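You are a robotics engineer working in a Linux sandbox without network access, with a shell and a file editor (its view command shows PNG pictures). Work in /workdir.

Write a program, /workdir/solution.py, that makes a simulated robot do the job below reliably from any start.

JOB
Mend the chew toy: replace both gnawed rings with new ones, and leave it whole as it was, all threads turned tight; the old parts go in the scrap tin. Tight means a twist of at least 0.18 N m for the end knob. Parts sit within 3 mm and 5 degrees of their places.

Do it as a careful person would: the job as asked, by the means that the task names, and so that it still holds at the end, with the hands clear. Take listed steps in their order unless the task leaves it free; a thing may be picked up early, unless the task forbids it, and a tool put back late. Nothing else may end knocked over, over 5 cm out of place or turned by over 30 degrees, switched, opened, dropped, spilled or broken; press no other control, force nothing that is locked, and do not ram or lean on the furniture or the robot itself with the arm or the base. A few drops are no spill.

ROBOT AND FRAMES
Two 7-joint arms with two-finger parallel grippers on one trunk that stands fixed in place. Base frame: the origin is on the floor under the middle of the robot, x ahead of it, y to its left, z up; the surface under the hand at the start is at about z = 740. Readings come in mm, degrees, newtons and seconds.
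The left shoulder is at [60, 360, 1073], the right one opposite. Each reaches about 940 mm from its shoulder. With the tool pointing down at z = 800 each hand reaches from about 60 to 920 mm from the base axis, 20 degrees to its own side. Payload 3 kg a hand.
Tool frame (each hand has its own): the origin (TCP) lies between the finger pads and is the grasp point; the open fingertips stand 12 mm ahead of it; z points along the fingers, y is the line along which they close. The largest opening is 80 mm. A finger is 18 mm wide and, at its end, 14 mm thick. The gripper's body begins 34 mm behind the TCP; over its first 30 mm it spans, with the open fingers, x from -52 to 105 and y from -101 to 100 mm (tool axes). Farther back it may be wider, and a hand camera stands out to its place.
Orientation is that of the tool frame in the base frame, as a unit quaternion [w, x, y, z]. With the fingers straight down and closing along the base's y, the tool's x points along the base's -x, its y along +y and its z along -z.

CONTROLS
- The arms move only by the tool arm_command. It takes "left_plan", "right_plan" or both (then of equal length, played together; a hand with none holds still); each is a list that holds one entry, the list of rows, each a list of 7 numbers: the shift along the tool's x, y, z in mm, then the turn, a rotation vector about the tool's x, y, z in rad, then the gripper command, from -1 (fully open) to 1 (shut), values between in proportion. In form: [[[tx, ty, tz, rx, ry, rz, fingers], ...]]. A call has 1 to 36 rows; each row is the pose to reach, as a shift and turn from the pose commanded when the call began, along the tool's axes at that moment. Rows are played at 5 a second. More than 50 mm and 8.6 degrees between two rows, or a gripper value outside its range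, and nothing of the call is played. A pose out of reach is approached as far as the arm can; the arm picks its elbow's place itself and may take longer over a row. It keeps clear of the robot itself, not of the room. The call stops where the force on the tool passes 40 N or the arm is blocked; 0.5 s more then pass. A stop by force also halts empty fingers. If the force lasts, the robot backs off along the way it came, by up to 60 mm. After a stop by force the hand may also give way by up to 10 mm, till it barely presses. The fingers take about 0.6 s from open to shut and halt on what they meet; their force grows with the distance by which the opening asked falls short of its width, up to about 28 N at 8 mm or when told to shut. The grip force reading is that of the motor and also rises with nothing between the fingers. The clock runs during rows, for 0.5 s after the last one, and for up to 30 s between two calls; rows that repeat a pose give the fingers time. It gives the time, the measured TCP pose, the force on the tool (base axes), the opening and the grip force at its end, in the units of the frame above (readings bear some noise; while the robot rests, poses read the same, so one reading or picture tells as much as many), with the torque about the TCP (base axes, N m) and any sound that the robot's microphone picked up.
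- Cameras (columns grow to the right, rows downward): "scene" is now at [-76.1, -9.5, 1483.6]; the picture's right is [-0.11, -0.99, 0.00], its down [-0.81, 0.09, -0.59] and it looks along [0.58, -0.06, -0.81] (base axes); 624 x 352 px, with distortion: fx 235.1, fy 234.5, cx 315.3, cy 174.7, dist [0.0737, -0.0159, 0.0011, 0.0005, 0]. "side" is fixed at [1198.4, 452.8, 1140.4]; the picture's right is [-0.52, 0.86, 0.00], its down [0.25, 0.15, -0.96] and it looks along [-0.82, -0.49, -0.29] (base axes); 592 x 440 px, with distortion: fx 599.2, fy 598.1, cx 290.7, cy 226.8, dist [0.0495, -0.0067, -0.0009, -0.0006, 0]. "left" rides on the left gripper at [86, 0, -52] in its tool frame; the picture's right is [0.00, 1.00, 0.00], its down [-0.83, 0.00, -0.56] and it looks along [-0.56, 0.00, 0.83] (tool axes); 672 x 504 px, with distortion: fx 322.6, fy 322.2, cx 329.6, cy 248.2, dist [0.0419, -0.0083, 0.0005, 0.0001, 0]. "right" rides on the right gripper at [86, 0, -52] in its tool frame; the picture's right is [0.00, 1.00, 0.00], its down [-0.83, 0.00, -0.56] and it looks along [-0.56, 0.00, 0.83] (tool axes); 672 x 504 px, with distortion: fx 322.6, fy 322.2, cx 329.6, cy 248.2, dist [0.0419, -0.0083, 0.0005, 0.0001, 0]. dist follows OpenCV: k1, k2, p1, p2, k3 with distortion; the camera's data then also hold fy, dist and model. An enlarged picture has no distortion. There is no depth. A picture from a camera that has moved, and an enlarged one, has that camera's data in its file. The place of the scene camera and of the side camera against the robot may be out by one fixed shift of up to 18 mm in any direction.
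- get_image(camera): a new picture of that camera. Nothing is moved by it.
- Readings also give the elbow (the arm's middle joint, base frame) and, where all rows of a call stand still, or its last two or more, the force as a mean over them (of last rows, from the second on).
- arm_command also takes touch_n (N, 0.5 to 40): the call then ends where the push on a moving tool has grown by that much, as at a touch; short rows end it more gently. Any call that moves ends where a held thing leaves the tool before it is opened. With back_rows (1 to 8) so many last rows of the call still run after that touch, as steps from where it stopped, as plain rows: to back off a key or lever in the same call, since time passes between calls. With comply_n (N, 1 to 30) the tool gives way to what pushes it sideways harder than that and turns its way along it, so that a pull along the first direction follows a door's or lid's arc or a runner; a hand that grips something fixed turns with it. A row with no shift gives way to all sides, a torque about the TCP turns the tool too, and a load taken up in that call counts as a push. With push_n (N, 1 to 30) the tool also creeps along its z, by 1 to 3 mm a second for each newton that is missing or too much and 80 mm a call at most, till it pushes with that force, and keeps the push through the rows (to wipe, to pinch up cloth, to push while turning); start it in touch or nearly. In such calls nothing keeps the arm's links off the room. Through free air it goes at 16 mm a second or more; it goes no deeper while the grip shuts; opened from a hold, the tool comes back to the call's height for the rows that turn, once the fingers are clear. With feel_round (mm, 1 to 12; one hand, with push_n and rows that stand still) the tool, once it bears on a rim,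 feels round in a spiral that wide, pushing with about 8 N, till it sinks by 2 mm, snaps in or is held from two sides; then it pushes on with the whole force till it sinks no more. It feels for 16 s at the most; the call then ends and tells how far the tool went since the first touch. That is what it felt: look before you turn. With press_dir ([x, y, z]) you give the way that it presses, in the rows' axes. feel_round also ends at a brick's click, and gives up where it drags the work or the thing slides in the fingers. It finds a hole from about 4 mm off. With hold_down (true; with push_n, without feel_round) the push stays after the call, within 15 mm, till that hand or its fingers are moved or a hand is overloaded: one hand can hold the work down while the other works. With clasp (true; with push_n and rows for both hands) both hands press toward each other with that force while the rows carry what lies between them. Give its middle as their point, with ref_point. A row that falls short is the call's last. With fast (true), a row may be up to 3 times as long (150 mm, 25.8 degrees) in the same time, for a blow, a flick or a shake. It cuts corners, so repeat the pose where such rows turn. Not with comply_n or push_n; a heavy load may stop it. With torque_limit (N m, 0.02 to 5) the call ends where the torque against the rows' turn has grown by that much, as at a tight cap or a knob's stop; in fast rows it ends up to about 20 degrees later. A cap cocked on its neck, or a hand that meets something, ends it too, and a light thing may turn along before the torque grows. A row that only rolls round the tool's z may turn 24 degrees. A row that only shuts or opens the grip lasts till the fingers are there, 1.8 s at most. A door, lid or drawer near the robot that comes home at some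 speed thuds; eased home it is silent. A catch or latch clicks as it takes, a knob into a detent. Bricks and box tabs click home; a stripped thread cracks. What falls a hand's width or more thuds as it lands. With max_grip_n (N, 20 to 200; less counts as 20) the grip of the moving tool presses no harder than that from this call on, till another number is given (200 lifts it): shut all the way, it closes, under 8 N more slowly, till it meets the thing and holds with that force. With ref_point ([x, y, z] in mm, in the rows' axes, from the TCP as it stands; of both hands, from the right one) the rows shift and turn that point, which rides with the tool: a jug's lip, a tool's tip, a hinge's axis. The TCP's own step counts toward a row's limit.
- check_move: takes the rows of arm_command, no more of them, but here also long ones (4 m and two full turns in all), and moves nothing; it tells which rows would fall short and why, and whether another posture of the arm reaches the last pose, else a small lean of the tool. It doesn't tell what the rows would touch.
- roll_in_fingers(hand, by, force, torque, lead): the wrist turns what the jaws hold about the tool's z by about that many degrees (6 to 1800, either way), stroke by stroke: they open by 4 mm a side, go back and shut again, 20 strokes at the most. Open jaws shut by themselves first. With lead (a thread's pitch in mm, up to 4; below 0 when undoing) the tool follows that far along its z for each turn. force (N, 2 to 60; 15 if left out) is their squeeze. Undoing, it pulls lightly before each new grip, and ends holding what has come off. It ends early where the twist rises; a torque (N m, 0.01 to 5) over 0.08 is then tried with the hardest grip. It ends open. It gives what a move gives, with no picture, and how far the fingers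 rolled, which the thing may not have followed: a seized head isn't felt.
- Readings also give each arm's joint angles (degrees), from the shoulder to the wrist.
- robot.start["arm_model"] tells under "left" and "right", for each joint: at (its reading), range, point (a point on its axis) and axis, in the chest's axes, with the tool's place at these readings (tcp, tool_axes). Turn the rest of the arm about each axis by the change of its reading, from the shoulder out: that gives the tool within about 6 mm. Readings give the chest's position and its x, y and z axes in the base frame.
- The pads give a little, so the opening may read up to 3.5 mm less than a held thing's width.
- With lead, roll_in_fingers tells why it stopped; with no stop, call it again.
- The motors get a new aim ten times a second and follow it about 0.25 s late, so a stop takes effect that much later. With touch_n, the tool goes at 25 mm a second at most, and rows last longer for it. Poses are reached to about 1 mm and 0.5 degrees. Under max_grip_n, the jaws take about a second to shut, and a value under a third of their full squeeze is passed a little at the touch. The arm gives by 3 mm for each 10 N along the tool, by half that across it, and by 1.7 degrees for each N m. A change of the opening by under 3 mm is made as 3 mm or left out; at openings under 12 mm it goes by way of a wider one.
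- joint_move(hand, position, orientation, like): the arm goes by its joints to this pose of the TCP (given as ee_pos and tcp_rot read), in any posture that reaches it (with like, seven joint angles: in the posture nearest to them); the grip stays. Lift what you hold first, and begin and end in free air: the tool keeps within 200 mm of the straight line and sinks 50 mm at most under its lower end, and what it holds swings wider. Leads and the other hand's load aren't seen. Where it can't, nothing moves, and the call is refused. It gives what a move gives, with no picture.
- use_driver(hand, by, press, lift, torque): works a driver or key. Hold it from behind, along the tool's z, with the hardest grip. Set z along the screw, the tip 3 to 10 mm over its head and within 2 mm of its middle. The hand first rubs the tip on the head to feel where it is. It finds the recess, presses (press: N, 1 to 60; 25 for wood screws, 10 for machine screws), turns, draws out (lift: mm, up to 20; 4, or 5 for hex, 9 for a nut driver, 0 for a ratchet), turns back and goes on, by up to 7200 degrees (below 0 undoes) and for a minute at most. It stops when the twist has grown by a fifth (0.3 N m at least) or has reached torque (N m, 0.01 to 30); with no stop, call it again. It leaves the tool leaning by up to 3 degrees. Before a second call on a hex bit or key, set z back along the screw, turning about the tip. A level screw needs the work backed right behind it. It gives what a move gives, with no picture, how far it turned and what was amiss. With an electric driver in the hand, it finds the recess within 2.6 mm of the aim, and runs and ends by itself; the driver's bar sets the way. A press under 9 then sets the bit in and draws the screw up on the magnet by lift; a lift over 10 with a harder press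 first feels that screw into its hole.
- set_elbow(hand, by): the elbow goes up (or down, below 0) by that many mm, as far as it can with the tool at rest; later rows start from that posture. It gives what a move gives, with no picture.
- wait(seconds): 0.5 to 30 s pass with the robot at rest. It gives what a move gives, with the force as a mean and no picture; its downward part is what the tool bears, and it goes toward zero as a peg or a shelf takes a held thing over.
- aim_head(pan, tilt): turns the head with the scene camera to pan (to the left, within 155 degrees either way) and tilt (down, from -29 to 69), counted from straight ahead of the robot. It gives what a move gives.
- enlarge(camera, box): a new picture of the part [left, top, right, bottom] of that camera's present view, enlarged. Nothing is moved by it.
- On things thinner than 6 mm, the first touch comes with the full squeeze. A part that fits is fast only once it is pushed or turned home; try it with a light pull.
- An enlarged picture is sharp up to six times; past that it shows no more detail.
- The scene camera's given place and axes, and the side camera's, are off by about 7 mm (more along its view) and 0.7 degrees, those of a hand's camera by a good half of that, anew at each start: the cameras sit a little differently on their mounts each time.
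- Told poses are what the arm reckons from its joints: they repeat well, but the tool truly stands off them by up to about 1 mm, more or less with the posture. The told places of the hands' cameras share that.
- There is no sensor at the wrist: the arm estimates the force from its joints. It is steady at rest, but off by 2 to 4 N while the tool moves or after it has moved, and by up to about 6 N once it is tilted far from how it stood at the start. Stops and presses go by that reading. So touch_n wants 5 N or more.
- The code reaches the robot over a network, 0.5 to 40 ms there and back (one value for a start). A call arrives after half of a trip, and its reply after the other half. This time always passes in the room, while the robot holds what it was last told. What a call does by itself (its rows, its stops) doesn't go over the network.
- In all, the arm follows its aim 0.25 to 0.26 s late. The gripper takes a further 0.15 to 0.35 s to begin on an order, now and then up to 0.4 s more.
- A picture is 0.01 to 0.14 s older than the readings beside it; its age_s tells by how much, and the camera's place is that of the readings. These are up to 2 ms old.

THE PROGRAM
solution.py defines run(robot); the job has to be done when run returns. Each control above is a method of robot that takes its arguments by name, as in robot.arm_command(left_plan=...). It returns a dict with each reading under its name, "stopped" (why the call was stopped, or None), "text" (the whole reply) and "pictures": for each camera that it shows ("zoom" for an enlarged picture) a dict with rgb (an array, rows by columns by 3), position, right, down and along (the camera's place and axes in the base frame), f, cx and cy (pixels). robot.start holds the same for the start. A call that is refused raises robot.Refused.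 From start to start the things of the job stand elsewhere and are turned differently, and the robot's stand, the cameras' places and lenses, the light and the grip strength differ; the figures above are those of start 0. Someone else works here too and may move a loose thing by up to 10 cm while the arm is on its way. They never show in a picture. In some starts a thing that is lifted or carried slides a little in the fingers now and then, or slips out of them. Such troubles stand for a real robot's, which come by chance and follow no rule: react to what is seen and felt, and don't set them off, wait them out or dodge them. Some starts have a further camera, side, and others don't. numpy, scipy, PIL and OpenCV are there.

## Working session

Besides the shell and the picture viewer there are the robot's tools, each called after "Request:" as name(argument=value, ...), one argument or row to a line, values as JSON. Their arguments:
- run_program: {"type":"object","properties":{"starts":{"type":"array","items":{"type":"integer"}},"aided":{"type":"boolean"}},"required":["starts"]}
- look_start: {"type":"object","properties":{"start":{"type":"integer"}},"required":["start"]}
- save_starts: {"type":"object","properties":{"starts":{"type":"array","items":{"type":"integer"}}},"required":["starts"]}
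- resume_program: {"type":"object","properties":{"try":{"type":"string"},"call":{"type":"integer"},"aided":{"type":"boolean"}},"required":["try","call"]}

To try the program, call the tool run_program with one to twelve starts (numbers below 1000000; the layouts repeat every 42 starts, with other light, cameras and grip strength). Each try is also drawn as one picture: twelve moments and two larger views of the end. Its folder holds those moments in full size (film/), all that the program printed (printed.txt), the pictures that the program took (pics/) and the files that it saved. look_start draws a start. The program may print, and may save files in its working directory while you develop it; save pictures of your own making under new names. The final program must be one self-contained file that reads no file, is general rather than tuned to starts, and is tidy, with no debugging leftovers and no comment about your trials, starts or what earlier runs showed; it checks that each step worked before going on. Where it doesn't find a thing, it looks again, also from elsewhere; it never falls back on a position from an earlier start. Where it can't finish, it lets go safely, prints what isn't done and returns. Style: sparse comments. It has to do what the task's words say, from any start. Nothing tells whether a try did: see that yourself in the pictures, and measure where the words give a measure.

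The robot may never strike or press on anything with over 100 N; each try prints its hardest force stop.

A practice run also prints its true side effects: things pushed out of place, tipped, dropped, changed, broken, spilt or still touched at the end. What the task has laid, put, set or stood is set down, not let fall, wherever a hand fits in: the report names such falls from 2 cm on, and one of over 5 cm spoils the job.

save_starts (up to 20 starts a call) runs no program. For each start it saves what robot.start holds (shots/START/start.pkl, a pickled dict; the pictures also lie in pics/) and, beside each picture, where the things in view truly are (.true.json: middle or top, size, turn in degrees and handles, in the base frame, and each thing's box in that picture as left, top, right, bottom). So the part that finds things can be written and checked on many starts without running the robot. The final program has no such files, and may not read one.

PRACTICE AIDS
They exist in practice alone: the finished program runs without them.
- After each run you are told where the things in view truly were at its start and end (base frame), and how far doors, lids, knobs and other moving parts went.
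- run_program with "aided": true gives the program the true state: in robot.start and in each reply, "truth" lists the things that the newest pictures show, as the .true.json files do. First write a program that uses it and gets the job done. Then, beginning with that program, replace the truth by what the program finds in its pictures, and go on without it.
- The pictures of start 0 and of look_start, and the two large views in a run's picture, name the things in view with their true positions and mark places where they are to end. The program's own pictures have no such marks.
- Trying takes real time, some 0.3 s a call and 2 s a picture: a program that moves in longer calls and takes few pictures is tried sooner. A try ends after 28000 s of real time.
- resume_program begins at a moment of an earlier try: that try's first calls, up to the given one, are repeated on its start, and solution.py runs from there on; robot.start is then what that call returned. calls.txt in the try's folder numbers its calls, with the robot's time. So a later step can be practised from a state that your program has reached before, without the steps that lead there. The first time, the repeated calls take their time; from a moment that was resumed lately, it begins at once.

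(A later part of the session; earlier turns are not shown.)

```bash
cd /workdir && wc -l src/*.py && cat src/a_kin.py src/b_move.py
```

```text
  211 src/a_kin.py
  357 src/b_move.py
   94 src/c_view.py
  144 src/d_find.py
  177 src/e_eyes.py
  439 src/f_job.py
 1422 total
"""Mend the chew toy: swap its two gnawed rings for new ones and screw the end knob tight."""
import itertools
from collections import defaultdict, namedtuple
from contextlib import suppress
from functools import cached_property, partial

import cv2
import numpy as np
from scipy import ndimage
from scipy.optimize import least_squares
from scipy.spatial import Delaunay
from scipy.spatial.transform import Rotation

HANDS = ('left', 'right')
UP = np.array([0.0, 0.0, 1.0])
TABLE = 740.0
SIDE_LIMIT = 800.0
ATTEMPTS = 8

CAMERA = np.array([86.0, 0.0, -52.0])
PAD_FACE, PAD_HEEL = (9.0, 9.2), (8.25, -5.4)  # where a pad borders on its finger: x and y, y and z

LEAFLET_WIDTH = 420.0
LEAFLET_SLOPE = np.array([0.0, -153.0, 265.0])  # from the sheet's lower edge to its upper one
TIN_SIZE = np.array([100.0, 140.0, 22.0])
TIN_FLOOR = TABLE + 4.0

# squeeze: the opening asked for to hold it; tilt: the fingers' lean, which lets the gripper pass beside the axle;
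# hold: from the TCP to its underside, as ahead, aside and up
Kind = namedtuple('Kind', 'radius height squeeze tilt hold', defaults=(48.0, (3.0, 0.0, -16.2)))
KINDS = {'knob': Kind(28.5, 30.0, 0.0, 0.0, (0.0, 0.0, -17.0)),
         'nub': Kind(27.0, 14.0, 49.0), 'spacer': Kind(27.0, 14.0, 49.0),
         'gnawed': Kind(23.0, 14.0, 41.5), 'treat': Kind(23.0, 14.0, 41.5)}
BASE_HEIGHT, RING_HEIGHT, AXLE_HEIGHT, TOY_HEIGHT = 30.0, 14.0, 114.0, 130.0
AXLE_RADIUS, HOLE_RADIUS = 6.0, 7.0
PITCH = 1.5
THREAD_TURN = 2340.0  # degrees from the thread's start to a little past the knob's seat
OVERRUN = 55.0  # how far the whole toy turns along past that seat
STROKE = 270.0
TIGHT = 0.45  # N m as read; the reading may be off by 0.1

WOOD = np.array([1.0, 0.767, 0.5])
COLOURS = {  # hue, its tolerance, least and greatest saturation
    'knob': (170, 40, 0.17, 1.0), 'nub': (21, 10, 0.67, 1.0), 'spacer': (270, 40, 0.25, 1.0),
    'treat': (53, 17, 0.1, 0.52), 'gnawed': (27, 7, 0.38, 0.7),
    'wood': (32, 6, 0.22, 0.68), 'pale': (0, 180, 0.0, 0.32)}


# ---------------------------------------------------------------- geometry

def kind_of(name):
    return KINDS[name.split()[0]]


def norm(v):
    return np.linalg.norm(v, axis=-1)


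def unit(v):
    return v / norm(v)[..., None]


def wrap(angle, period=360.0):
    return (angle + period / 2) % period - period / 2


def bearing(v):
    return np.degrees(np.arctan2(v[..., 1], v[..., 0]))


def toward(angle):
    a = np.radians(angle)
    return np.stack([np.cos(a), np.sin(a), np.zeros_like(a)], -1)


def at(xy, z):
    return np.array([xy[0], xy[1], z], float)


def spin(axis, angle):
    """Rotation matrices about one axis, for any array of angles in degrees."""
    a = np.radians(np.asarray(angle, float))[..., None, None]
    k = np.array([[0, -axis[2], axis[1]], [axis[2], 0, -axis[0]], [-axis[1], axis[0], 0]])
    return np.eye(3) + np.sin(a) * k + (1 - np.cos(a)) * (k @ k)


def tool_axes(heading, tilt):
    """Fingers leaning by tilt toward the heading, jaws level, the camera on the heading's side."""
    return spin(UP, heading) @ spin([0, 1, 0], -tilt) @ np.diag([1.0, -1.0, -1.0])


def apply(rot, v):
    return (rot @ v[..., None])[..., 0]


def angle_about(axis, u, v):
    return np.degrees(np.arctan2(np.cross(u, v) @ axis, (u * v).sum(-1) - (u @ axis) * (v @ axis)))


def two_angles(outer, inner, u, v, branch):
    """Angles about two crossing axes that take u to v; NaN where there are none."""
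    c, side = outer @ inner, np.cross(outer, inner)
    a = (v @ outer - c * (u @ inner)) / (1 - c * c)
    b = (u @ inner - c * (v @ outer)) / (1 - c * c)
    g = np.sqrt(((v * v).sum(-1) - a * a - b * b - 2 * a * b * c) / (side @ side))
    mid = a[..., None] * outer + b[..., None] * inner + branch * g[..., None] * side
    return angle_about(outer, mid, v), angle_about(inner, u, mid)


# ---------------------------------------------------------------- arm model

class Arm:
    """Kinematics of one arm in the base frame, and balls that cover its links."""

    def __init__(self, model, chest, chest_axes):
        frame = np.array(chest_axes).T
        self.zero = np.array(model['at'])
        self.low, self.high = np.array(model['range']).T
        self.point = np.array(model['point']) @ frame.T + chest
        self.axis = unit(np.array(model['axis']) @ frame.T)
        self.tcp = frame @ model['tcp'] + chest
        self.rot = Rotation.from_matrix(frame @ np.array(model['tool_axes']).T).as_matrix()
        self.shoulder = self.point[1]
        balls = self.link_balls() + [(6, self.tcp + self.rot @ c, r) for c, r in self.hand_balls()]
        self.link, self.centre, self.radius = (np.array(column) for column in zip(*balls))

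    def link_balls(self):
        shoulder, upper, elbow, wrist = self.point[1:5]
        pin, fore, knuckle = self.axis[3], self.axis[4], self.axis[5]
        fore = fore * np.sign(fore @ (wrist - elbow))
        balls = [(1, shoulder + k * self.axis[1], 62) for k in (-70, 0, 70)]
        balls += [(2, shoulder + k * (upper - shoulder), 63) for k in (0.35, 0.55, 0.75)]
        balls += [(2, elbow + k * pin, 58) for k in (-58, 0, 58)]
        balls += [(3, wrist - k * fore, 60) for k in (320, 270, 220)]
        balls += [(4, wrist - k * fore + s * knuckle, r)
                  for k, s, r in ((180, 45, 48), (130, 78, 36), (90, 86, 36), (50, 90, 38), (0, 82, 52), (0, 35, 52))]
        return balls + [(5, wrist - 5 * knuckle, 52)]

    @staticmethod
    def hand_balls():
        balls = [((0, 0, z), 49) for z in (-245, -205, -170, -140)]
        balls += [((x, 62, -120), 28) for x in (-12, 12)] + [((0, -80, -105), 24)]
        balls += [((0, y, -78), 30) for y in range(-75, 76, 30)]
        balls += [((0, y, -54), 24) for y in range(-80, 81, 20)]
        balls += [((-38, y, z), 17) for y in (-8, 8) for z in (-54, -72)]
        return balls + [((58, 0, -78), 12), ((90, 0, -60), 22)]

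    def chain(self, q):
        q = np.atleast_2d(q)
        rot, shift = np.broadcast_to(np.eye(3), (len(q), 3, 3)), np.zeros((len(q), 3))
        rots, shifts = [], []
        for j in range(7):
            step = spin(self.axis[j], q[:, j] - self.zero[j])
            shift = shift + apply(rot, self.point[j] - step @ self.point[j])
            rot = rot @ step
            rots.append(rot)
            shifts.append(shift)
        return np.stack(rots, 1), np.stack(shifts, 1)

    def forward(self, q):
        """TCP places, tool axes and ball centres for an array of postures."""
        rots, shifts = self.chain(q)
        balls = np.concatenate([(rots[:, j] @ self.centre[self.link == j].T).transpose(0, 2, 1) + shifts[:, j, None]
                                for j in range(1, 7)], 1)
        return rots[:, 6] @ self.tcp + shifts[:, 6], rots[:, 6] @ self.rot, balls

    def follow(self, q, pos, rot):
        """The postures that straight tool moves to these poses lead to, and which of them get there."""
        for _ in range(7):
            rots, shifts = self.chain(q)
            tcp = rots[:, 6] @ self.tcp + shifts[:, 6]
            turn = Rotation.from_matrix(rot @ (rots[:, 6] @ self.rot).transpose(0, 2, 1)).as_rotvec()
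            miss = np.concatenate([(pos - tcp) / 1000, turn], 1)
            axes = apply(rots, self.axis)
            jac = np.concatenate([np.cross(axes, tcp[:, None] - apply(rots, self.point) - shifts) / 1000, axes], 2)
            step = np.degrees(jac @ np.linalg.solve(jac.transpose(0, 2, 1) @ jac + 1e-5 * np.eye(6), miss[..., None]))
            size = np.abs(step).max(1)
            q = q + step[..., 0] * np.minimum(1, 15 / (size + 1e-9))
            if size.max() < 0.01:
                break
        return q, np.abs(miss).max(1) < 0.002

    def joint_room(self, q):
        return np.minimum(q - self.low, self.high - q).min(-1)

    def postures(self, pos, rot):
        """The distinct postures that reach a pose, found for a sweep of the last joint."""
        last = np.arange(self.low[6] + 2, self.high[6] - 2, 0.7)
        axis, shoulder, elbow, wrist = self.axis, self.shoulder, self.point[3], self.point[4]
        whole = rot @ self.rot.T
        back = whole @ spin(axis[6], self.zero[6] - last)
        reach = pos + whole @ (self.point[6] - self.tcp) + back @ (wrist - self.point[6]) - shoulder
        a, b = wrist - elbow, shoulder - elbow
        now = angle_about(axis[3], a, b)
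        found = []
        with np.errstate(invalid='ignore'):
            inner = np.degrees(np.arccos((a @ a + b @ b - norm(reach) ** 2) / (2 * norm(a) * norm(b))))
            t4 = now - np.sign(now) * inner
            seen = spin(axis[3], -t4) @ b - a
            for branch in (1, -1):
                t5, t6 = two_angles(axis[4], axis[5], -apply(back.transpose(0, 2, 1), reach), seen, branch)
                ok = np.isfinite(t5)
                rest = back[ok] @ spin(axis[5], -t6[ok]) @ spin(axis[4], -t5[ok]) @ spin(axis[3], -t4[ok])
                for other in (1, -1):
                    t1, t2 = two_angles(axis[0], axis[1], axis[2], rest @ axis[2], other)
                    t3 = angle_about(axis[2], axis[3], spin(axis[1], -t2) @ spin(axis[0], -t1) @ rest @ axis[3])
                    found.append(np.stack([t1, t2, t3, t4[ok], t5[ok], t6[ok], last[ok] - self.zero[6]], 1))
        middle = (self.low + self.high) / 2
        q = middle + wrap(np.concatenate(found) + self.zero - middle)
        q = q[self.joint_room(q) > 2]
        return q[np.unique(np.round(q[:, [0, 2, 4]] / 14), axis=0, return_index=True)[1]]


# ---------------------------------------------------------------- obstacles

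class Trouble(Exception):
    """A step did not work out."""


class Blocked(Trouble):
    """A move met something."""


Leg = namedtuple('Leg', 'paths skip extra', defaults=((), 0.0))  # tool paths to choose from, and their own costs
Plan = namedtuple('Plan', 'cost path postures')


def level(rings):
    return TABLE + BASE_HEIGHT + rings * RING_HEIGHT


class Room:
    """Where things are known to be."""

    def __init__(self):
        self.leaflet = self.tin = None  # x, y and turn
        self.spots = {}  # the toy and the loose parts on the table
        self.scrapped = {}
        self.stack = ['nub 1', 'gnawed 1', 'spacer', 'gnawed 2', 'nub 2', 'knob']
        self.slack = 0.0  # degrees by which the knob is undone
        self.bare, self.avoided = np.zeros((0, 2)), []

    @property
    def knob_level(self):
        return level(5) + PITCH * np.clip(self.slack, 0, THREAD_TURN) / 360

    def place_of(self, name):
        return self.tin if name == 'tin' else at(self.spots[name], 0)

    def move_tin(self, place):
        place = at(place, self.tin[2] + wrap(place[2] - self.tin[2], 180))
        turn = spin(UP, place[2] - self.tin[2])[:2, :2]
        self.scrapped = {name: place[:2] + turn @ (xy - self.tin[:2]) for name, xy in self.scrapped.items()}
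        self.tin = place

    def parking(self, name):
        """Some free spots on the bare table, and how awkward each is."""
        spots = np.column_stack([self.bare, np.full(len(self.bare), TABLE)])
        gap = self.gap(spots, (name,))
        cost = (norm(self.bare - self.spots['toy']) / 60 + 8 * np.clip(1 - gap / 85, 0, None)
                + 8 * np.clip(1 - self.leaflet_gap(spots) / 130, 0, None) + np.where(gap < 45, np.inf, 0))
        cost += sum(40.0 * (norm(self.bare - xy) < 70) for xy in self.avoided)
        chosen, costs = [], []
        while len(chosen) < 7 and np.isfinite(cost).any():
            chosen.append(self.bare[cost.argmin()])
            costs.append(cost.min())
            cost[norm(self.bare - chosen[-1]) < 60] = np.inf
        return chosen, costs

    def leaflet_gap(self, p):
        d = (p - at(self.leaflet, TABLE)) @ spin(UP, self.leaflet[2])
        beyond = np.maximum(np.abs(d[..., 0]) - LEAFLET_WIDTH / 2, 0)
        top = LEAFLET_SLOPE[1:]
        gaps = []
        for low in (np.zeros(2), np.array([top[0], 0])):
            k = np.clip((d[..., 1:] - low) @ (top - low) / norm(top - low) ** 2, 0, 1)
            gaps.append(norm(d[..., 1:] - low - k[..., None] * (top - low)))
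        return np.hypot(beyond, np.minimum(*gaps))

    def tin_gap(self, p):
        d = (p - at(self.tin, TABLE)) @ spin(UP, self.tin[2])
        return norm(np.maximum(np.abs(d) - TIN_SIZE * [0.5, 0.5, 1], 0))

    def gap(self, p, skip=()):
        """Distance of points from the nearest thing that stands on the table."""
        if not len(self.bare):
            return np.maximum(p[..., 2] - TABLE - LEAFLET_SLOPE[2], 200 - p[..., 0])
        gaps = [self.leaflet_gap(p)]
        if 'tin' not in skip:
            gaps.append(self.tin_gap(p))
        for name, xy in self.spots.items():
            if name not in skip:
                radius, height = (kind_of('knob').radius, TOY_HEIGHT) if name == 'toy' else kind_of(name)[:2]
                gaps.append(np.hypot(np.maximum(norm(p[..., :2] - xy) - radius, 0),
                                     np.maximum(p[..., 2] - TABLE - height, 0)))
        return np.min(gaps, 0)


# ---------------------------------------------------------------- one hand

class Hand:
    """Plans and runs the moves of one arm."""

    def __init__(self, link, room, name):
        start = link.robot.start
        self.link, self.room, self.name = link, room, name
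        self.arm = Arm(start['arm_model'][name], np.array(start['chest position']), start['chest axes'])
        self.other = None
        self.opening = self.width
        self.part, self.tilt = None, 0.0
        self.aim = self.pose
        self.rest = self.joints

    def reading(self, key):
        return np.array(self.link.state[f'{self.name}_{key}'], float)

    @property
    def pose(self):
        return self.reading('ee_pos'), Rotation.from_quat(np.roll(self.reading('tcp_rot'), -1)).as_matrix()

    @property
    def joints(self):
        return self.reading('joint angles')

    @property
    def width(self):
        return float(self.reading('gripper_width'))

    @property
    def heading(self):
        return bearing(self.pose[1][:, 0])

    @property
    def resting(self):
        return np.abs(self.joints - self.rest).max() < 8

    @property
    def holding(self):
        return self.width > 30 and self.reading('gripper_force') > 1.0

    def underside(self, name):
        """Where a part's underside is when it is held as it should be."""
        return self.pose[0] + spin(UP, self.heading) @ kind_of(name).hold

    def balls(self, q):
        """Centres and radii of the balls round the arm, then those round the fingers and their load."""
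        pos, rot, body = self.arm.forward(q)
        half = self.opening / 2
        tips = [((0, side * (half + y), z), 11) for side in (1, -1) for y, z in ((7, 4), (14, -14), (20, -28))]
        if self.part:
            tips.append(((0, 0, 3), kind_of(self.part).radius))
        centres, radii = (np.array(column, float) for column in zip(*tips))
        return (body, self.arm.radius), (pos[:, None] + centres @ rot.transpose(0, 2, 1), radii)

    def clearance(self, q, skip=(), other=None):
        """Room round each posture. What is skipped may be neared by the gripper, not by the arm."""
        (body, radius), (tips, tip_radius) = self.balls(q)
        hand = self.arm.link == 6
        height = body[..., 2] - radius - TABLE
        gaps = [self.room.gap(body[:, ~hand]) - radius[~hand],
                self.room.gap(body[:, hand], skip) - radius[hand] + 10,
                self.room.gap(tips, skip) - tip_radius + 10,
                height[:, ~hand] + 10,
                np.hypot(body[..., 0] + 90, body[..., 1]) - radius - 90,
                SIDE_LIMIT - np.abs(body[..., 1]) - radius]
        if 'table' not in skip:
            gaps += [height[:, hand] + 10, tips[..., 2] - tip_radius - TABLE + 10]
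        theirs = self.other.arm.forward(self.other.joints if other is None else other)[2][0]
        square = (body ** 2).sum(-1)[..., None] + (theirs ** 2).sum(-1) - 2 * body @ theirs.T
        apart = np.sqrt(np.maximum(square, 0)) - self.other.arm.radius
        if 'hands' in skip:
            apart[:, np.outer(hand, hand)] = np.inf
        return np.concatenate(gaps + [apart.min(-1) - radius - 10], 1).min(1)

    def strain(self, q, skip=(), other=None):
        """How near postures come to a collision, a joint's end or the full stretch; 100 and more is too near."""
        gap, room = self.clearance(q, skip, other), self.arm.joint_room(q)
        cost = (12 * np.clip(1 - gap / 70, 0, None) ** 3 + 6 * np.clip(1 - room / 25, 0, None) ** 2
                + 6 * np.clip((60 - q[:, 3]) / 25, 0, None) ** 2
                + (np.abs(q[:, [0, 1, 2, 4]]) / [110, 130, 110, 130]) ** 2 @ np.ones(4))
        return cost + 100 * ((gap < 2) | (room < 3) | (q[:, 3] < 34))

    def plan(self, leg, other=None):
        """The easiest of a leg's paths, or None."""
        paths, skip, extra = leg
        starts = [self.arm.postures(*path[0]) for path in paths]
        which = np.repeat(np.arange(len(paths)), [len(s) for s in starts])
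        if not len(which):
            return None
        trail, worst = np.concatenate(starts)[:, None], np.zeros(len(which))
        for poses in zip(*paths):
            pos, rot = (np.array(column)[which] for column in zip(*poses))
            q, reached = self.arm.follow(trail[:, -1], pos, rot)
            worst = np.maximum(worst, self.strain(q, skip, other))
            keep = reached & (worst < 100)
            if not keep.any():
                return None
            trail, worst, which = np.concatenate([trail, q[:, None]], 1)[keep], worst[keep], which[keep]
        cost = worst + norm(trail[:, 1] - self.joints) / 90 + np.broadcast_to(extra, len(paths))[which]
        best = cost.argmin()
        return Plan(cost[best], paths[which[best]], trail[best, 1:])

    def reach(self, pos, rot):
        plan = self.plan(Leg([[(pos, rot)]]))
        if plan is None:
            raise Trouble(f'the {self.name} arm has no room')
        return plan.postures[0]

    def route(self, goal):
        """Postures that lead clear of everything to the goal. The margin tapers off toward a tight end."""
        start = self.joints
        raised = np.linspace(start, goal, 4)
        pos, rot, _ = self.arm.forward(raised)
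        given = self.clearance(raised[::3]) - 4

        def free(a, b, margin):
            q = np.linspace(a, b, int(np.abs(b - a).max() / 2) + 2)
            away = norm(self.arm.forward(q)[0][:, None] - pos[::3])
            return (self.clearance(q) >= np.minimum(margin, (given + margin * away / 400).min(1))).all()

        inward = unit((self.arm.shoulder - pos) * [1, 1, 0])
        vias = [raised.mean(0)]
        for rise in (30, 70, 120, 190, 280):
            raised, _ = self.arm.follow(raised, pos + rise * (UP + 0.15 * inward), rot)
            vias += list(raised[[0, 3, 1, 2]])
        for margin in (45, 32, 22):
            way = self.join(start, goal, vias, partial(free, margin=margin))
            if way:
                return way
        raise Trouble(f'no clear way for the {self.name} arm')

    def join(self, start, goal, vias, free):
        """Grows ways from both ends, by the given postures and then by random ones, till they meet."""
        rng = np.random.default_rng(0)
        trees = [[[start]], [[goal]]]
        for count in range(400):
            tree = trees[count % 2]
            via = vias[count] if count < len(vias) else tree[rng.integers(len(tree))][-1] + rng.normal(0, 14, 7)
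            via = np.clip(via, self.arm.low + 5, self.arm.high - 5)
            if self.strain(via[None])[0] > 25:
                continue
            met = []
            for tree in trees:
                for way in [tree[0]] + sorted(tree[1:], key=lambda way: norm(way[-1] - via))[:2]:
                    if free(way[-1], via):
                        tree.append(way + [via])
                        met.append(way)
                        break
            if len(met) == 2:
                rest, way = met[0][1:] + [via] + met[1][::-1], [start]
                while rest:
                    skip = next((k for k in range(len(rest) - 1, 0, -1) if free(way[-1], rest[k])), 0)
                    way, rest = way + [rest[skip]], rest[skip + 1:]
                return way[1:]
        return None

    def travel(self, goal):
        """Goes to a posture in short joint moves, so that the arm stays on the checked way."""
        for _ in range(3):
            try:
                for via in self.route(goal):
                    steps = int(np.abs(via - self.joints).max() / 50) + 1
                    for q in np.linspace(self.joints, via, steps + 1)[1:]:
                        self.joint_move(q)
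                return
            except Blocked:
                self.rise(25)
        raise Trouble(f'the {self.name} arm could not get through')

    def retire(self):
        if not self.resting:
            self.travel(self.rest)

    def joint_move(self, q):
        pos, rot, _ = self.arm.forward(q)
        quat = np.roll(Rotation.from_matrix(rot[0]).as_quat(), 1)
        reply = self.link.call('joint_move', hand=self.name, position=pos[0].tolist(),
                               orientation=quat.tolist(), like=q.tolist())
        self.aim = self.pose if reply['stopped'] else (pos[0], rot[0])
        self.check_load()
        if reply['stopped']:
            raise Blocked(reply['stopped'])

    def check_load(self):
        if self.part and not self.holding:
            self.part = None
            raise Trouble('the part left the fingers')

    def play(self, poses, **options):
        for first in range(0, len(poses), 36):
            origin, axes = self.aim
            chunk = poses[first:first + 36]
            rows = [[*((pos - origin) @ axes).tolist(), *Rotation.from_matrix(axes.T @ rot).as_rotvec().tolist(),
                     float(np.clip(1 - self.opening / 40, -1, 1))] for pos, rot in chunk]
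            reply = self.link.call('arm_command', **{f'{self.name}_plan': [rows]}, **options)
            short = 'out of reach' in reply['text']
            self.aim = self.pose if reply['stopped'] or short else chunk[-1]
            self.check_load()
            if reply['stopped'] or norm(self.aim[0] - chunk[-1][0]) > 5:
                raise Blocked(reply['stopped'] or 'a pose is out of reach')

    def move(self, pos, rot=None, step=25.0, turn=7.0, **options):
        """A straight move of the tool, by so many mm and degrees a row."""
        origin, axes = self.aim
        twist = Rotation.from_matrix(axes.T @ (axes if rot is None else rot)).as_rotvec()
        count = int(max(norm(pos - origin) / step, np.degrees(norm(twist)) / turn)) + 1
        self.play([(origin + k * (pos - origin), axes @ Rotation.from_rotvec(k * twist).as_matrix())
                   for k in np.arange(1, count + 1) / count], **options)

    def settle(self, pos, rot, step=25.0):
        """A straight move, then a correction for what the readings say is missing."""
        self.move(pos, rot, step)
        for _ in range(2):
            miss = pos - self.pose[0]
            if norm(miss) > 0.5:
                self.move(self.aim[0] + np.clip(0.8 * miss, -2, 2))

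    def lower(self, depth, step):
        """Goes down till it touches; tells whether that was about the whole way."""
        goal = self.aim[0] - depth * UP
        with suppress(Blocked):
            self.move(goal, step=step, touch_n=9)
        return self.pose[0][2] < goal[2] + step

    def rise(self, height, step=12.0):
        self.move(self.aim[0] + height * UP, step=step)

    def twist(self, angle, pitch=0.0):
        """Turns the upright tool about its own axis, anticlockwise from above, following a thread."""
        pos, rot = self.aim
        count = int(abs(angle) / 22) + 1
        self.play([(pos + pitch * a / 360 * UP, rot @ spin(UP, -a)) for a in angle * np.arange(1, count + 1) / count])

    def press(self, force):
        """Bears down on the spot with about that force; gives how far the aim was shifted for it."""
        origin, spot, idle = self.aim[0], self.pose[0], self.reading('contact_force')[2]
        for _ in range(7):
            missing = force - abs(self.reading('contact_force')[2] - idle)
            drift = (spot - self.pose[0])[:2]
            if missing < 2.5 and norm(drift) < 0.6:
                break
            self.move(self.aim[0] + at(drift, -np.clip(0.35 * missing, 0, 4)))
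        return self.aim[0] - origin

    def grip(self, opening):
        self.opening = opening
        self.play([self.aim] * 2)
        return self.width

    def release(self, slack):
        self.part = None
        self.grip(min(self.width + slack, 80))


class Link:
    """The robot's calls and its newest readings."""

    def __init__(self, robot):
        self.robot, self.state = robot, robot.start

    def call(self, control, **arguments):
        try:
            reply = getattr(self.robot, control)(**arguments)
        except self.robot.Refused as refusal:
            raise Blocked(str(refusal)) from refusal
        if 'clock' in reply:
            self.state = reply
        return reply
```

```bash
cd /workdir && cat src/c_view.py src/d_find.py
```

```text
# ---------------------------------------------------------------- pictures

class View:
    """A picture with its camera's place, corrected by a shift and a turn in the camera's own axes."""

    def __init__(self, picture, lens=np.zeros(6)):
        self.picture = picture
        self.rgb = np.asarray(picture['rgb'], np.float32)
        told = np.array([picture['right'], picture['down'], picture['along']], float).T
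        self.position = np.array(picture['position'], float) + told @ lens[:3]
        self.axes = told @ Rotation.from_rotvec(lens[3:], degrees=True).as_matrix()
        self.focal = np.array([picture['f'], picture.get('fy', picture['f'])])
        self.middle = np.array([picture['cx'], picture['cy']])
        self.dist = np.array(picture.get('dist', np.zeros(5)), float)
        self.veil = np.zeros(self.rgb.shape[:2], np.float32)

    @cached_property
    def shades(self):
        return np.log(cv2.GaussianBlur(self.rgb, (0, 0), 0.7) + 15) + self.veil[..., None]

    @cached_property
    def masks(self):
        """Where each colour is, once the camera's cast is taken out by the colour of the wood."""
        rgb = cv2.GaussianBlur(self.rgb, (0, 0), 0.9) / 255
        hue, saturation, value = cv2.split(cv2.cvtColor(rgb, cv2.COLOR_RGB2HSV))
        wood = (np.abs(hue - 33) < 9) & (np.abs(saturation - 0.5) < 0.17) & (np.abs(value - 0.68) < 0.3)
        if wood.mean() > 0.05:
            gains = WOOD / np.median(rgb[wood & (saturation >= np.median(saturation[wood]))], 0)
            rgb *= np.clip(gains / gains[1], 0.85, 1.18)
            hue, saturation, value = cv2.split(cv2.cvtColor(rgb, cv2.COLOR_RGB2HSV))
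        return {name: ((np.abs(wrap(hue - middle)) <= span) & (saturation >= low) & (saturation <= high)
                       & (value > 0.12)) + self.veil for name, (middle, span, low, high) in COLOURS.items()}

    def hide(self, corners):
        """Blanks out a convex body."""
        cv2.fillConvexPoly(self.veil, cv2.convexHull(self.project(corners).round().astype(np.int32)), np.nan)

    def project(self, points):
        local = (points - self.position) @ self.axes
        x, y = np.moveaxis(np.clip(local[..., :2] / np.maximum(local[..., 2:], 1e-3), -2, 2), -1, 0)
        k1, k2, p1, p2, k3 = self.dist
        r2 = np.minimum(x * x + y * y, 4)
        gain = 1 + r2 * (k1 + r2 * (k2 + r2 * k3))
        bent = [x * gain + 2 * p1 * x * y + p2 * (r2 + 2 * x * x), y * gain + 2 * p2 * x * y + p1 * (r2 + 2 * y * y)]
        return np.stack(bent, -1) * self.focal + self.middle

    def sample(self, points, image):
        """An image's values at points in space; NaN outside the picture."""
        pixels = self.project(points).astype(np.float32)
        flat = pixels.reshape(-1, 2)
        padded = np.pad(flat, ((0, -len(flat) % 1024), (0, 0))).reshape(-1, 1024, 2)
        values = cv2.remap(image, padded, None, cv2.INTER_LINEAR, borderValue=(np.nan,) * 3)
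        return values.reshape(-1, *image.shape[2:])[:len(flat)].reshape(pixels.shape[:-1] + image.shape[2:])


def pad_borders(width):
    """Points on the two borders between each dark pad and its white finger, in the tool's frame."""
    k = np.linspace(0, 1, 12)
    lines = [np.stack([np.full(12, PAD_FACE[0]), np.full(12, width / 2 + PAD_FACE[1]), -4.5 + 13.5 * k], 1),
             np.stack([-7 + 13 * k, np.full(12, width / 2 + PAD_HEEL[0]), np.full(12, PAD_HEEL[1])], 1)]
    return np.array([line * [1, side, 1] for side in (1, -1) for line in lines])


def find_lens(picture, pose, width):
    """How a hand's camera truly sits, judged by where it shows the finger pads."""
    borders = pad_borders(width)
    outward = np.sign(borders[..., 1:2]) * pose[1][:, 1]
    points = pose[0] + borders @ pose[1].T
    view = View(picture)
    grey = cv2.GaussianBlur(view.rgb.min(2), (0, 0), 0.8)
    steps = np.arange(-13, 13.1)
    shifts = np.stack(np.meshgrid(steps, steps, 1.8 * steps), -1).reshape(-1, 3)
    moved = points - (shifts @ view.axes.T)[:, None, None]
    rise = view.sample(moved + 0.8 * outward, grey) - view.sample(moved - 0.8 * outward, grey)
    lens = np.append(shifts[np.log(np.fmax(rise, 10)).sum((1, 2)).argmax()], np.zeros(3))
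    free = [0, 1, 2, 5]
    for reach in (2.5, 1.5):
        offsets = np.linspace(-reach, reach, 41)
        view = View(picture, lens)
        profile = view.sample(points[:, :, None] + offsets[:, None] * outward[:, :, None], grey)
        slope = np.maximum(np.gradient(profile, axis=-1), 0) ** 2 + 1e-6
        seen = view.project(points + (slope @ offsets / slope.sum(-1))[..., None] * outward)

        def misses(values):
            lens[free] = values
            lines = View(picture, lens).project(points)
            across = unit(lines[:, -1:] - lines[:, :1])[..., ::-1] * [1, -1]
            return ((lines - seen) * across).sum(-1).ravel()

        fit = least_squares(misses, lens[free], loss='soft_l1')
        lens[free] = fit.x
    return lens, fit.fun


# ---------------------------------------------------------------- finding shapes

# faces: (colour, points, the share of them that has to show it); drop: how far a border sinks where it faces the camera
Shape = namedtuple('Shape', 'faces border normals drop')
Sight = namedtuple('Sight', 'score place')  # a place is x, y and a turn


def circles(radii, z, count=12):
    return np.concatenate([radius * toward(np.arange(count) * 360 / count) + z * UP for radius in radii])


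def round_shape(faces, *rims):
    """A shape with round borders, each given as radius, height and drop."""
    rays = toward(np.arange(0, 360, 11.25))
    return Shape(faces, np.concatenate([radius * rays + z * UP for radius, z, _ in rims]),
                 np.tile(rays, (len(rims), 1)), np.repeat([drop for *_, drop in rims], len(rays)))


def part_shape(name, z):
    """A ring or the knob, lying flat with its underside at a height."""
    radius, height = kind_of(name)[:2]
    top = z + height
    if name == 'knob':
        return round_shape([('knob', circles([21], top), 0.8), ('pale', circles([5, 11], top), 0.2)],
                           (radius - 1, top - 2, height - 4))
    return round_shape([(name.split()[0], circles([15], top), 0.8)], (radius, top - 1, height - 2), (HOLE_RADIUS, top, 0))


def axle_shape(stack):
    """The axle where it stands out of its topmost ring."""
    low, tip = level(len(stack)), TABLE + AXLE_HEIGHT - 2
    return round_shape([('knob', circles([2], tip, 4), 0.9), (stack[-1].split()[0], circles([13, 18], low), 0.7)],
                       (AXLE_RADIUS, tip, tip + 3 - low))


def rectangle_shape(middle, long, short, wood):
    """A pale rectangle, given by its middle and its half sides, and points of the table beside it."""
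    k = np.linspace(-0.8, 0.8, 12)[:, None]
    sides = ((long, short), (-long, short), (short, long), (-short, long))
    face = [middle + a * long + b * short for a in np.linspace(-0.8, 0.8, 5) for b in (-0.7, 0, 0.7)]
    return Shape([('pale', np.array(face), 0.8), ('wood', np.array(wood), 0.5)],
                 np.concatenate([middle + out + k * along for out, along in sides]),
                 np.repeat([unit(out) for out, _ in sides], len(k), 0), np.zeros(4 * len(k)))


def tin_shape():
    short, long, _ = np.diag(TIN_SIZE / 2)
    rim = (TABLE + TIN_SIZE[2]) * UP
    around = [rim + a * long + b * short for a in (-1.2, 0, 1.2) for b in (-1.3, 0, 1.3) if a or b]
    return rectangle_shape(rim, long, short, around)


def leaflet_shape():
    return rectangle_shape(TABLE * UP + LEAFLET_SLOPE / 2, np.array([LEAFLET_WIDTH / 2, 0, 0]), LEAFLET_SLOPE / 2,
                           [(x, 25, TABLE) for x in range(-160, 161, 40)])


def grid(middle, reach, step, turns=(0,)):
    steps = np.arange(-reach, reach + step / 2, step)
    return np.stack(np.meshgrid(middle[0] + steps, middle[1] + steps, turns), -1).reshape(-1, 3)


def placed(points, places):
    return points @ spin(UP, -places[..., 2]) + places[..., None, :] * [1, 1, 0]


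def outline(view, shape, places):
    points, normals = placed(shape.border, places), placed(shape.normals, places * UP)
    facing = ((view.position - points) * normals).sum(-1) > 0
    return points - (facing * shape.drop)[..., None] * UP, normals


def seen_mean(values):
    """A mean in which what is out of view counts as doubtful."""
    return np.nan_to_num(values, nan=0.4).mean(-1)


def rate(view, shape, places, blur):
    """From 0 to 1, how well the colours and the edges in a picture bear out the shape at each place."""
    scores = np.ones(len(places))
    for chunk in np.array_split(np.arange(len(places)), len(places) // 10000 + 1):
        for colour, points, share in shape.faces:
            if len(chunk):
                shown = seen_mean(view.sample(placed(points, places[chunk]), view.masks[colour])) / share
                scores[chunk] *= np.minimum(shown, 1) * (shown > 0.55)
                chunk = chunk[shown > 0.55]
        if len(chunk):
            points, normals = outline(view, shape, places[chunk])
            inner, outer = (view.sample(points + side * blur * normals, view.shades) for side in (-1, 1))
            scores[chunk] *= seen_mean(np.tanh((norm(inner - outer) / 0.25) ** 2))
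    return scores


def refine(view, shape, place, reach):
    """Draws a shape's border to the strongest edges near it."""
    points, normals = outline(view, shape, place)
    offsets = np.linspace(-reach, reach, 33)
    profile = view.sample(points[:, None] + offsets[:, None] * normals[:, None], view.shades)
    slope = norm(np.gradient(profile, axis=1)) * (1 - 0.5 * (offsets / reach) ** 2)
    clear = np.isfinite(slope).all(1)
    if clear.sum() < 10:
        return place
    points, normals = points[clear], normals[clear]
    edges = view.project(points + offsets[slope[clear].argmax(1), None] * normals)
    sink = (points - placed(shape.border[clear], place)) * UP
    tangents = np.cross(normals, np.cross(*placed(shape.normals[[0, 24]], place * UP)))
    across = unit(view.project(points + tangents) - view.project(points))[:, ::-1] * [1, -1]
    across *= (norm(points - view.position) / view.focal[0])[:, None]

    def misses(change):
        moved = placed(shape.border[clear], place + change[:3]) + sink + change[3] * normals
        return np.append(((view.project(moved) - edges) * across).sum(-1), change[2:] * [0.3, 0.5])

    return place + least_squares(misses, np.zeros(4), loss='soft_l1', f_scale=reach / 8).x[:3]


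def find(view, shape, places, step, count=1):
    """The best sights of a shape among places that lie a step apart."""
    scores, sights = rate(view, shape, places, step), []
    while len(sights) < count + 2 and scores.max(initial=0) > 0.3:
        place = places[scores.argmax()]
        scores[norm((places - place)[:, :2]) < 30] = 0
        for reach in (1.5 * step + 1, 0.5 * step + 1.5):
            place = refine(view, shape, place, reach)
        blur = max(1.5, step / 2, 1.6 * norm(view.position - placed(shape.border, place).mean(0)) / view.focal[0])
        sights.append(Sight(rate(view, shape, place[None], blur)[0], place))
    return sorted(sights, key=lambda sight: -sight.score)[:count]


def best_of(sights, least):
    """The distinct places of the sights that score well enough, the best first."""
    places = []
    for score, place in sorted(sights, key=lambda sight: -sight.score):
        if score >= least and all(norm((place - other)[:2]) > 30 for other in places):
            places.append(place)
    return places


def hide_fingers(view, pose, width):
    for side, (near, far) in itertools.product((1, -1), (((-1, 16, 12), (-1, 18, -8)), ((7, 18, -8), (18, 41, -36)))):
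        corners = [(x, side * (width / 2 + y), z) for *span, z in (near, far) for y in span for x in (-10.5, 10.5)]
        view.hide(pose[0] + np.array(corners) @ pose[1].T)
```

```bash
cd /workdir && cat src/e_eyes.py
```

```text
class Eyes:
    """Finds things with the hands' cameras and keeps the room up to date."""

    def __init__(self, link, room):
        self.link, self.room = link, room
        self.lenses = {name: [] for name in HANDS}

    def look(self, hand, hide_part=True):
        picture = self.link.call('get_image', camera=hand.name)['pictures'][hand.name]
        lenses = self.lenses[hand.name]
        if hand.part is None and len(lenses) < 5:
            lens, misses = find_lens(picture, hand.pose, hand.width)
            if misses.std() < 0.5:
                lenses.append(lens)
        view = View(picture, np.median(lenses or [np.zeros(6)], 0))
        hide_fingers(view, hand.pose, hand.width)
        if hand.part and hide_part:
            radius, height = kind_of(hand.part)[:2]
            view.hide(hand.underside(hand.part) + np.concatenate([circles([radius + 3], z) for z in (0, height)]))
        return view

    def look_down(self, hand, xy, height):
        """Looks at a spot from a height. The leaflet is left out, since it shows drawings of the parts."""
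        paths, extra = [], []
        for heading, lean in itertools.product(range(0, 360, 30), (0, 14, 28, 40)):
            rot = tool_axes(heading, 24 + lean)
            camera = at(xy, TABLE + height) - height * np.tan(np.radians(lean)) * toward(heading)
            paths.append([(camera - rot @ CAMERA, rot)])
            extra.append(lean / 4)
        plan = hand.plan(Leg(paths, (), extra))
        if plan:
            hand.travel(plan.postures[0])
        view = self.look(hand)
        view.hide(placed(leaflet_shape().border, self.room.leaflet))
        return view

    def overviews(self, hand):
        """Views of the table in front of the leaflet, each from another place."""
        spots = [(-30, 180, 0), (240, 170, 0), (100, 320, 0), (-190, 140, 0), (400, 200, 0), (100, 70, 0)]
        for spot in placed(np.array(spots), self.room.leaflet):
            yield self.look_down(hand, spot, 480), spot

    def sights(self, view, name, middle, reach, count=1):
        if name == 'tin':
            return find(view, tin_shape(), grid(middle, reach, 7, range(0, 180, 7)), 7)
        if name == 'toy' and 'knob' not in self.room.stack:
            return find(view, axle_shape(self.room.stack), grid(middle, reach, 2.5), 2.5)
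        shape = part_shape('knob', self.room.knob_level) if name == 'toy' else part_shape(name, TABLE)
        return find(view, shape, grid(middle, reach, 3), 3, count)

    def find_leaflet(self, hand):
        sights = []
        for xy, heading in (((600, 270), -90), ((450, 330), -70), ((700, 150), -105), ((420, 100), -50)):
            hand.travel(hand.reach(at(xy, TABLE + 390), tool_axes(heading, 74)))
            sights += find(self.look(hand), leaflet_shape(), grid((600, -150), 360, 12, range(-60, 61, 4)), 12)
            if best_of(sights, 0.85):
                break
        if not best_of(sights, 0.6):
            raise Trouble('the leaflet is not to be seen, so no way round it is safe')
        self.room.leaflet = best_of(sights, 0.6)[0]

    def survey(self, hand):
        """Finds the toy, the new rings, the tin and the bare parts of the table."""
        self.find_leaflet(hand)
        wanted, sights, views = {'toy': 1, 'tin': 1, 'treat': 2}, defaultdict(list), []
        for view, spot in self.overviews(hand):
            views.append(view)
            for name, count in wanted.items():
                sights[name] += self.sights(view, name, spot, 400, count)
            if len(views) > 1 and all(len(best_of(sights[name], 0.9)) >= count for name, count in wanted.items()):
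                break
        found = {name: best_of(sights[name], 0.72) for name in wanted}
        for name, count in wanted.items():
            if len(found[name]) < count:
                raise Trouble(f'a thing is not to be seen: {name}')
        toy = found['toy'][0][:2]
        near, far = sorted((place[:2] for place in found['treat'][:2]), key=lambda xy: norm(xy - toy))
        self.room.tin, self.room.spots = found['tin'][0], {'toy': toy, 'treat 1': near, 'treat 2': far}
        self.room.bare = self.bare_spots(views)
        return len(self.room.bare) > 0

    def bare_spots(self, views):
        """Spots well inside the table's top. The floor is wooden too, but darker, and it shifts between views."""
        cells = grid(self.room.spots['toy'], 400, 10) + TABLE * UP
        wood = np.array([view.sample(cells, view.masks['wood']) for view in views])
        shade = np.array([view.sample(cells, view.shades)[:, 1] for view in views])
        wood *= shade > np.array([np.percentile(s[w > 0.5], 70) - 0.45 for s, w in zip(shade, wood)])[:, None]
        things = np.concatenate([placed(tin_shape().border, self.room.tin)[:, :2], list(self.room.spots.values()),
                                 placed(np.outer([-0.5, 0.5], [LEAFLET_WIDTH, 0, 0]), self.room.leaflet)[:, :2]])
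        between = Delaunay(things).find_simplex(cells[:, :2]) >= 0
        top = (between | (np.fmin.reduce(wood) > 0.5)).reshape(81, 81)
        top = ndimage.binary_erosion(ndimage.binary_fill_holes(top), np.ones((3, 3)), 4)
        return cells[ndimage.binary_propagation(top & between.reshape(top.shape), mask=top).ravel(), :2]

    def note(self, view, name, middle, reach):
        """Updates a thing's place from a view; tells whether it was seen."""
        taken = [xy for other, xy in self.room.spots.items() if other != name and name not in ('toy', 'tin')]
        for place in best_of(self.sights(view, name, middle, reach, 3), 0.72):
            if name == 'tin':
                self.room.move_tin(place)
                return True
            if all(norm(place[:2] - xy) > 35 for xy in taken) and self.room.tin_gap(at(place, TABLE)) > 10:
                self.room.spots[name] = place[:2]
                return True
        return False

    def search(self, hand, name, near):
        """Looks for a thing round a spot, then all over the table."""
        return (self.note(self.look_down(hand, near, 340), name, near, 200)
                or any(self.note(view, name, spot, 400) for view, spot in self.overviews(hand)))

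    def spot(self, hand, name):
        """Looks at a thing from close by; gives how far it is from where it was thought to be."""
        old = self.room.place_of(name)
        if self.note(self.look(hand), name, old, 120):
            change = self.room.place_of(name) - old
            if norm(change) < 13:
                return change[:2]
        elif not self.search(hand, name, old):
            raise Trouble(f'the {name} is not to be seen')
        raise Trouble(f'the {name} does not stay put')

    def vacant(self, hand, xy):
        """Whether a spot shows nothing but wood."""
        view = self.look(hand)
        wood = view.sample(at(xy, 0) + circles([12, 25, 38], TABLE + 7), view.masks['wood'])
        return (wood < 0.5).sum() < 6

    def ring_offset(self, hand):
        """How far the held ring is from its place in the fingers; None if it is askew."""
        pos = hand.underside(hand.part)
        places = best_of(find(self.look(hand, False), part_shape(hand.part, pos[2]), grid(pos, 12, 1.5), 1.5), 0.7)
        return at(places[0] - pos, 0) if places else None

    def new_in_tin(self, view, name):
        """Notes a ring that lies in the tin besides the known ones; tells whether there is one."""
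        places = grid(self.room.tin, 70, 2.5)
        places = places[self.room.tin_gap(places + TABLE * UP) == 0]
        for place in best_of(find(view, part_shape(name, TIN_FLOOR), places, 2.5, 2), 0.5):
            if all(norm(place[:2] - xy) > 20 for xy in self.room.scrapped.values()):
                self.room.scrapped[name] = place[:2]
                return True
        return False

    def tops_axle(self, hand, name):
        """Whether a part lies on the axle, over the known ones."""
        shape = part_shape(name, self.room.knob_level) if name == 'knob' else axle_shape(self.room.stack + [name])
        return bool(best_of(find(self.look(hand), shape, grid(self.room.spots['toy'], 25, 2.5), 2.5), 0.72))

    def knob_clings(self, hand):
        """Whether the knob has gone along with one of the opened fingers."""
        view, (pos, rot), aside = self.look(hand), hand.pose, np.arange(-40, 41.0)
        teal = np.nan_to_num(view.sample(pos + rot @ [20, 0, 8] + np.outer(aside, rot[:, 1]), view.masks['knob']))
        return abs(teal @ aside) > 4 * teal.sum()

    def knob_gap(self, hand):
        """How far the knob stands above its seat, judged by how it shifts between two views."""
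        places, shape = [], part_shape('knob', level(5))
        for back in (0, 70):
            hand.move(hand.aim[0] - back * toward(hand.heading))
            view = self.look(hand)
            places += best_of(find(view, shape, grid(self.room.spots['toy'], 30, 3), 3), 0.4)
        if len(places) < 2:
            raise Trouble('the knob does not show on the toy')
        self.room.spots['toy'] = places[1][:2]
        return (places[1] - places[0])[:2] @ toward(hand.heading)[:2] * (view.position[2] - level(5) - 16) / back

    def spacer_height(self, hand):
        """The height at which the spacer shows under the held knob."""
        view, heights = self.look(hand), np.arange(level(0), level(5), 0.5)
        side = hand.pose[0] * [1, 1, 0] + kind_of('spacer').radius * toward(hand.heading + np.arange(-35, 36, 5))
        band = np.nan_to_num(view.sample(side + heights[:, None, None] * UP, view.masks['spacer'])).mean(1)
        if band.sum() < 8:
            raise Trouble('the toy does not show under the knob')
        return band @ heights / band.sum()
```

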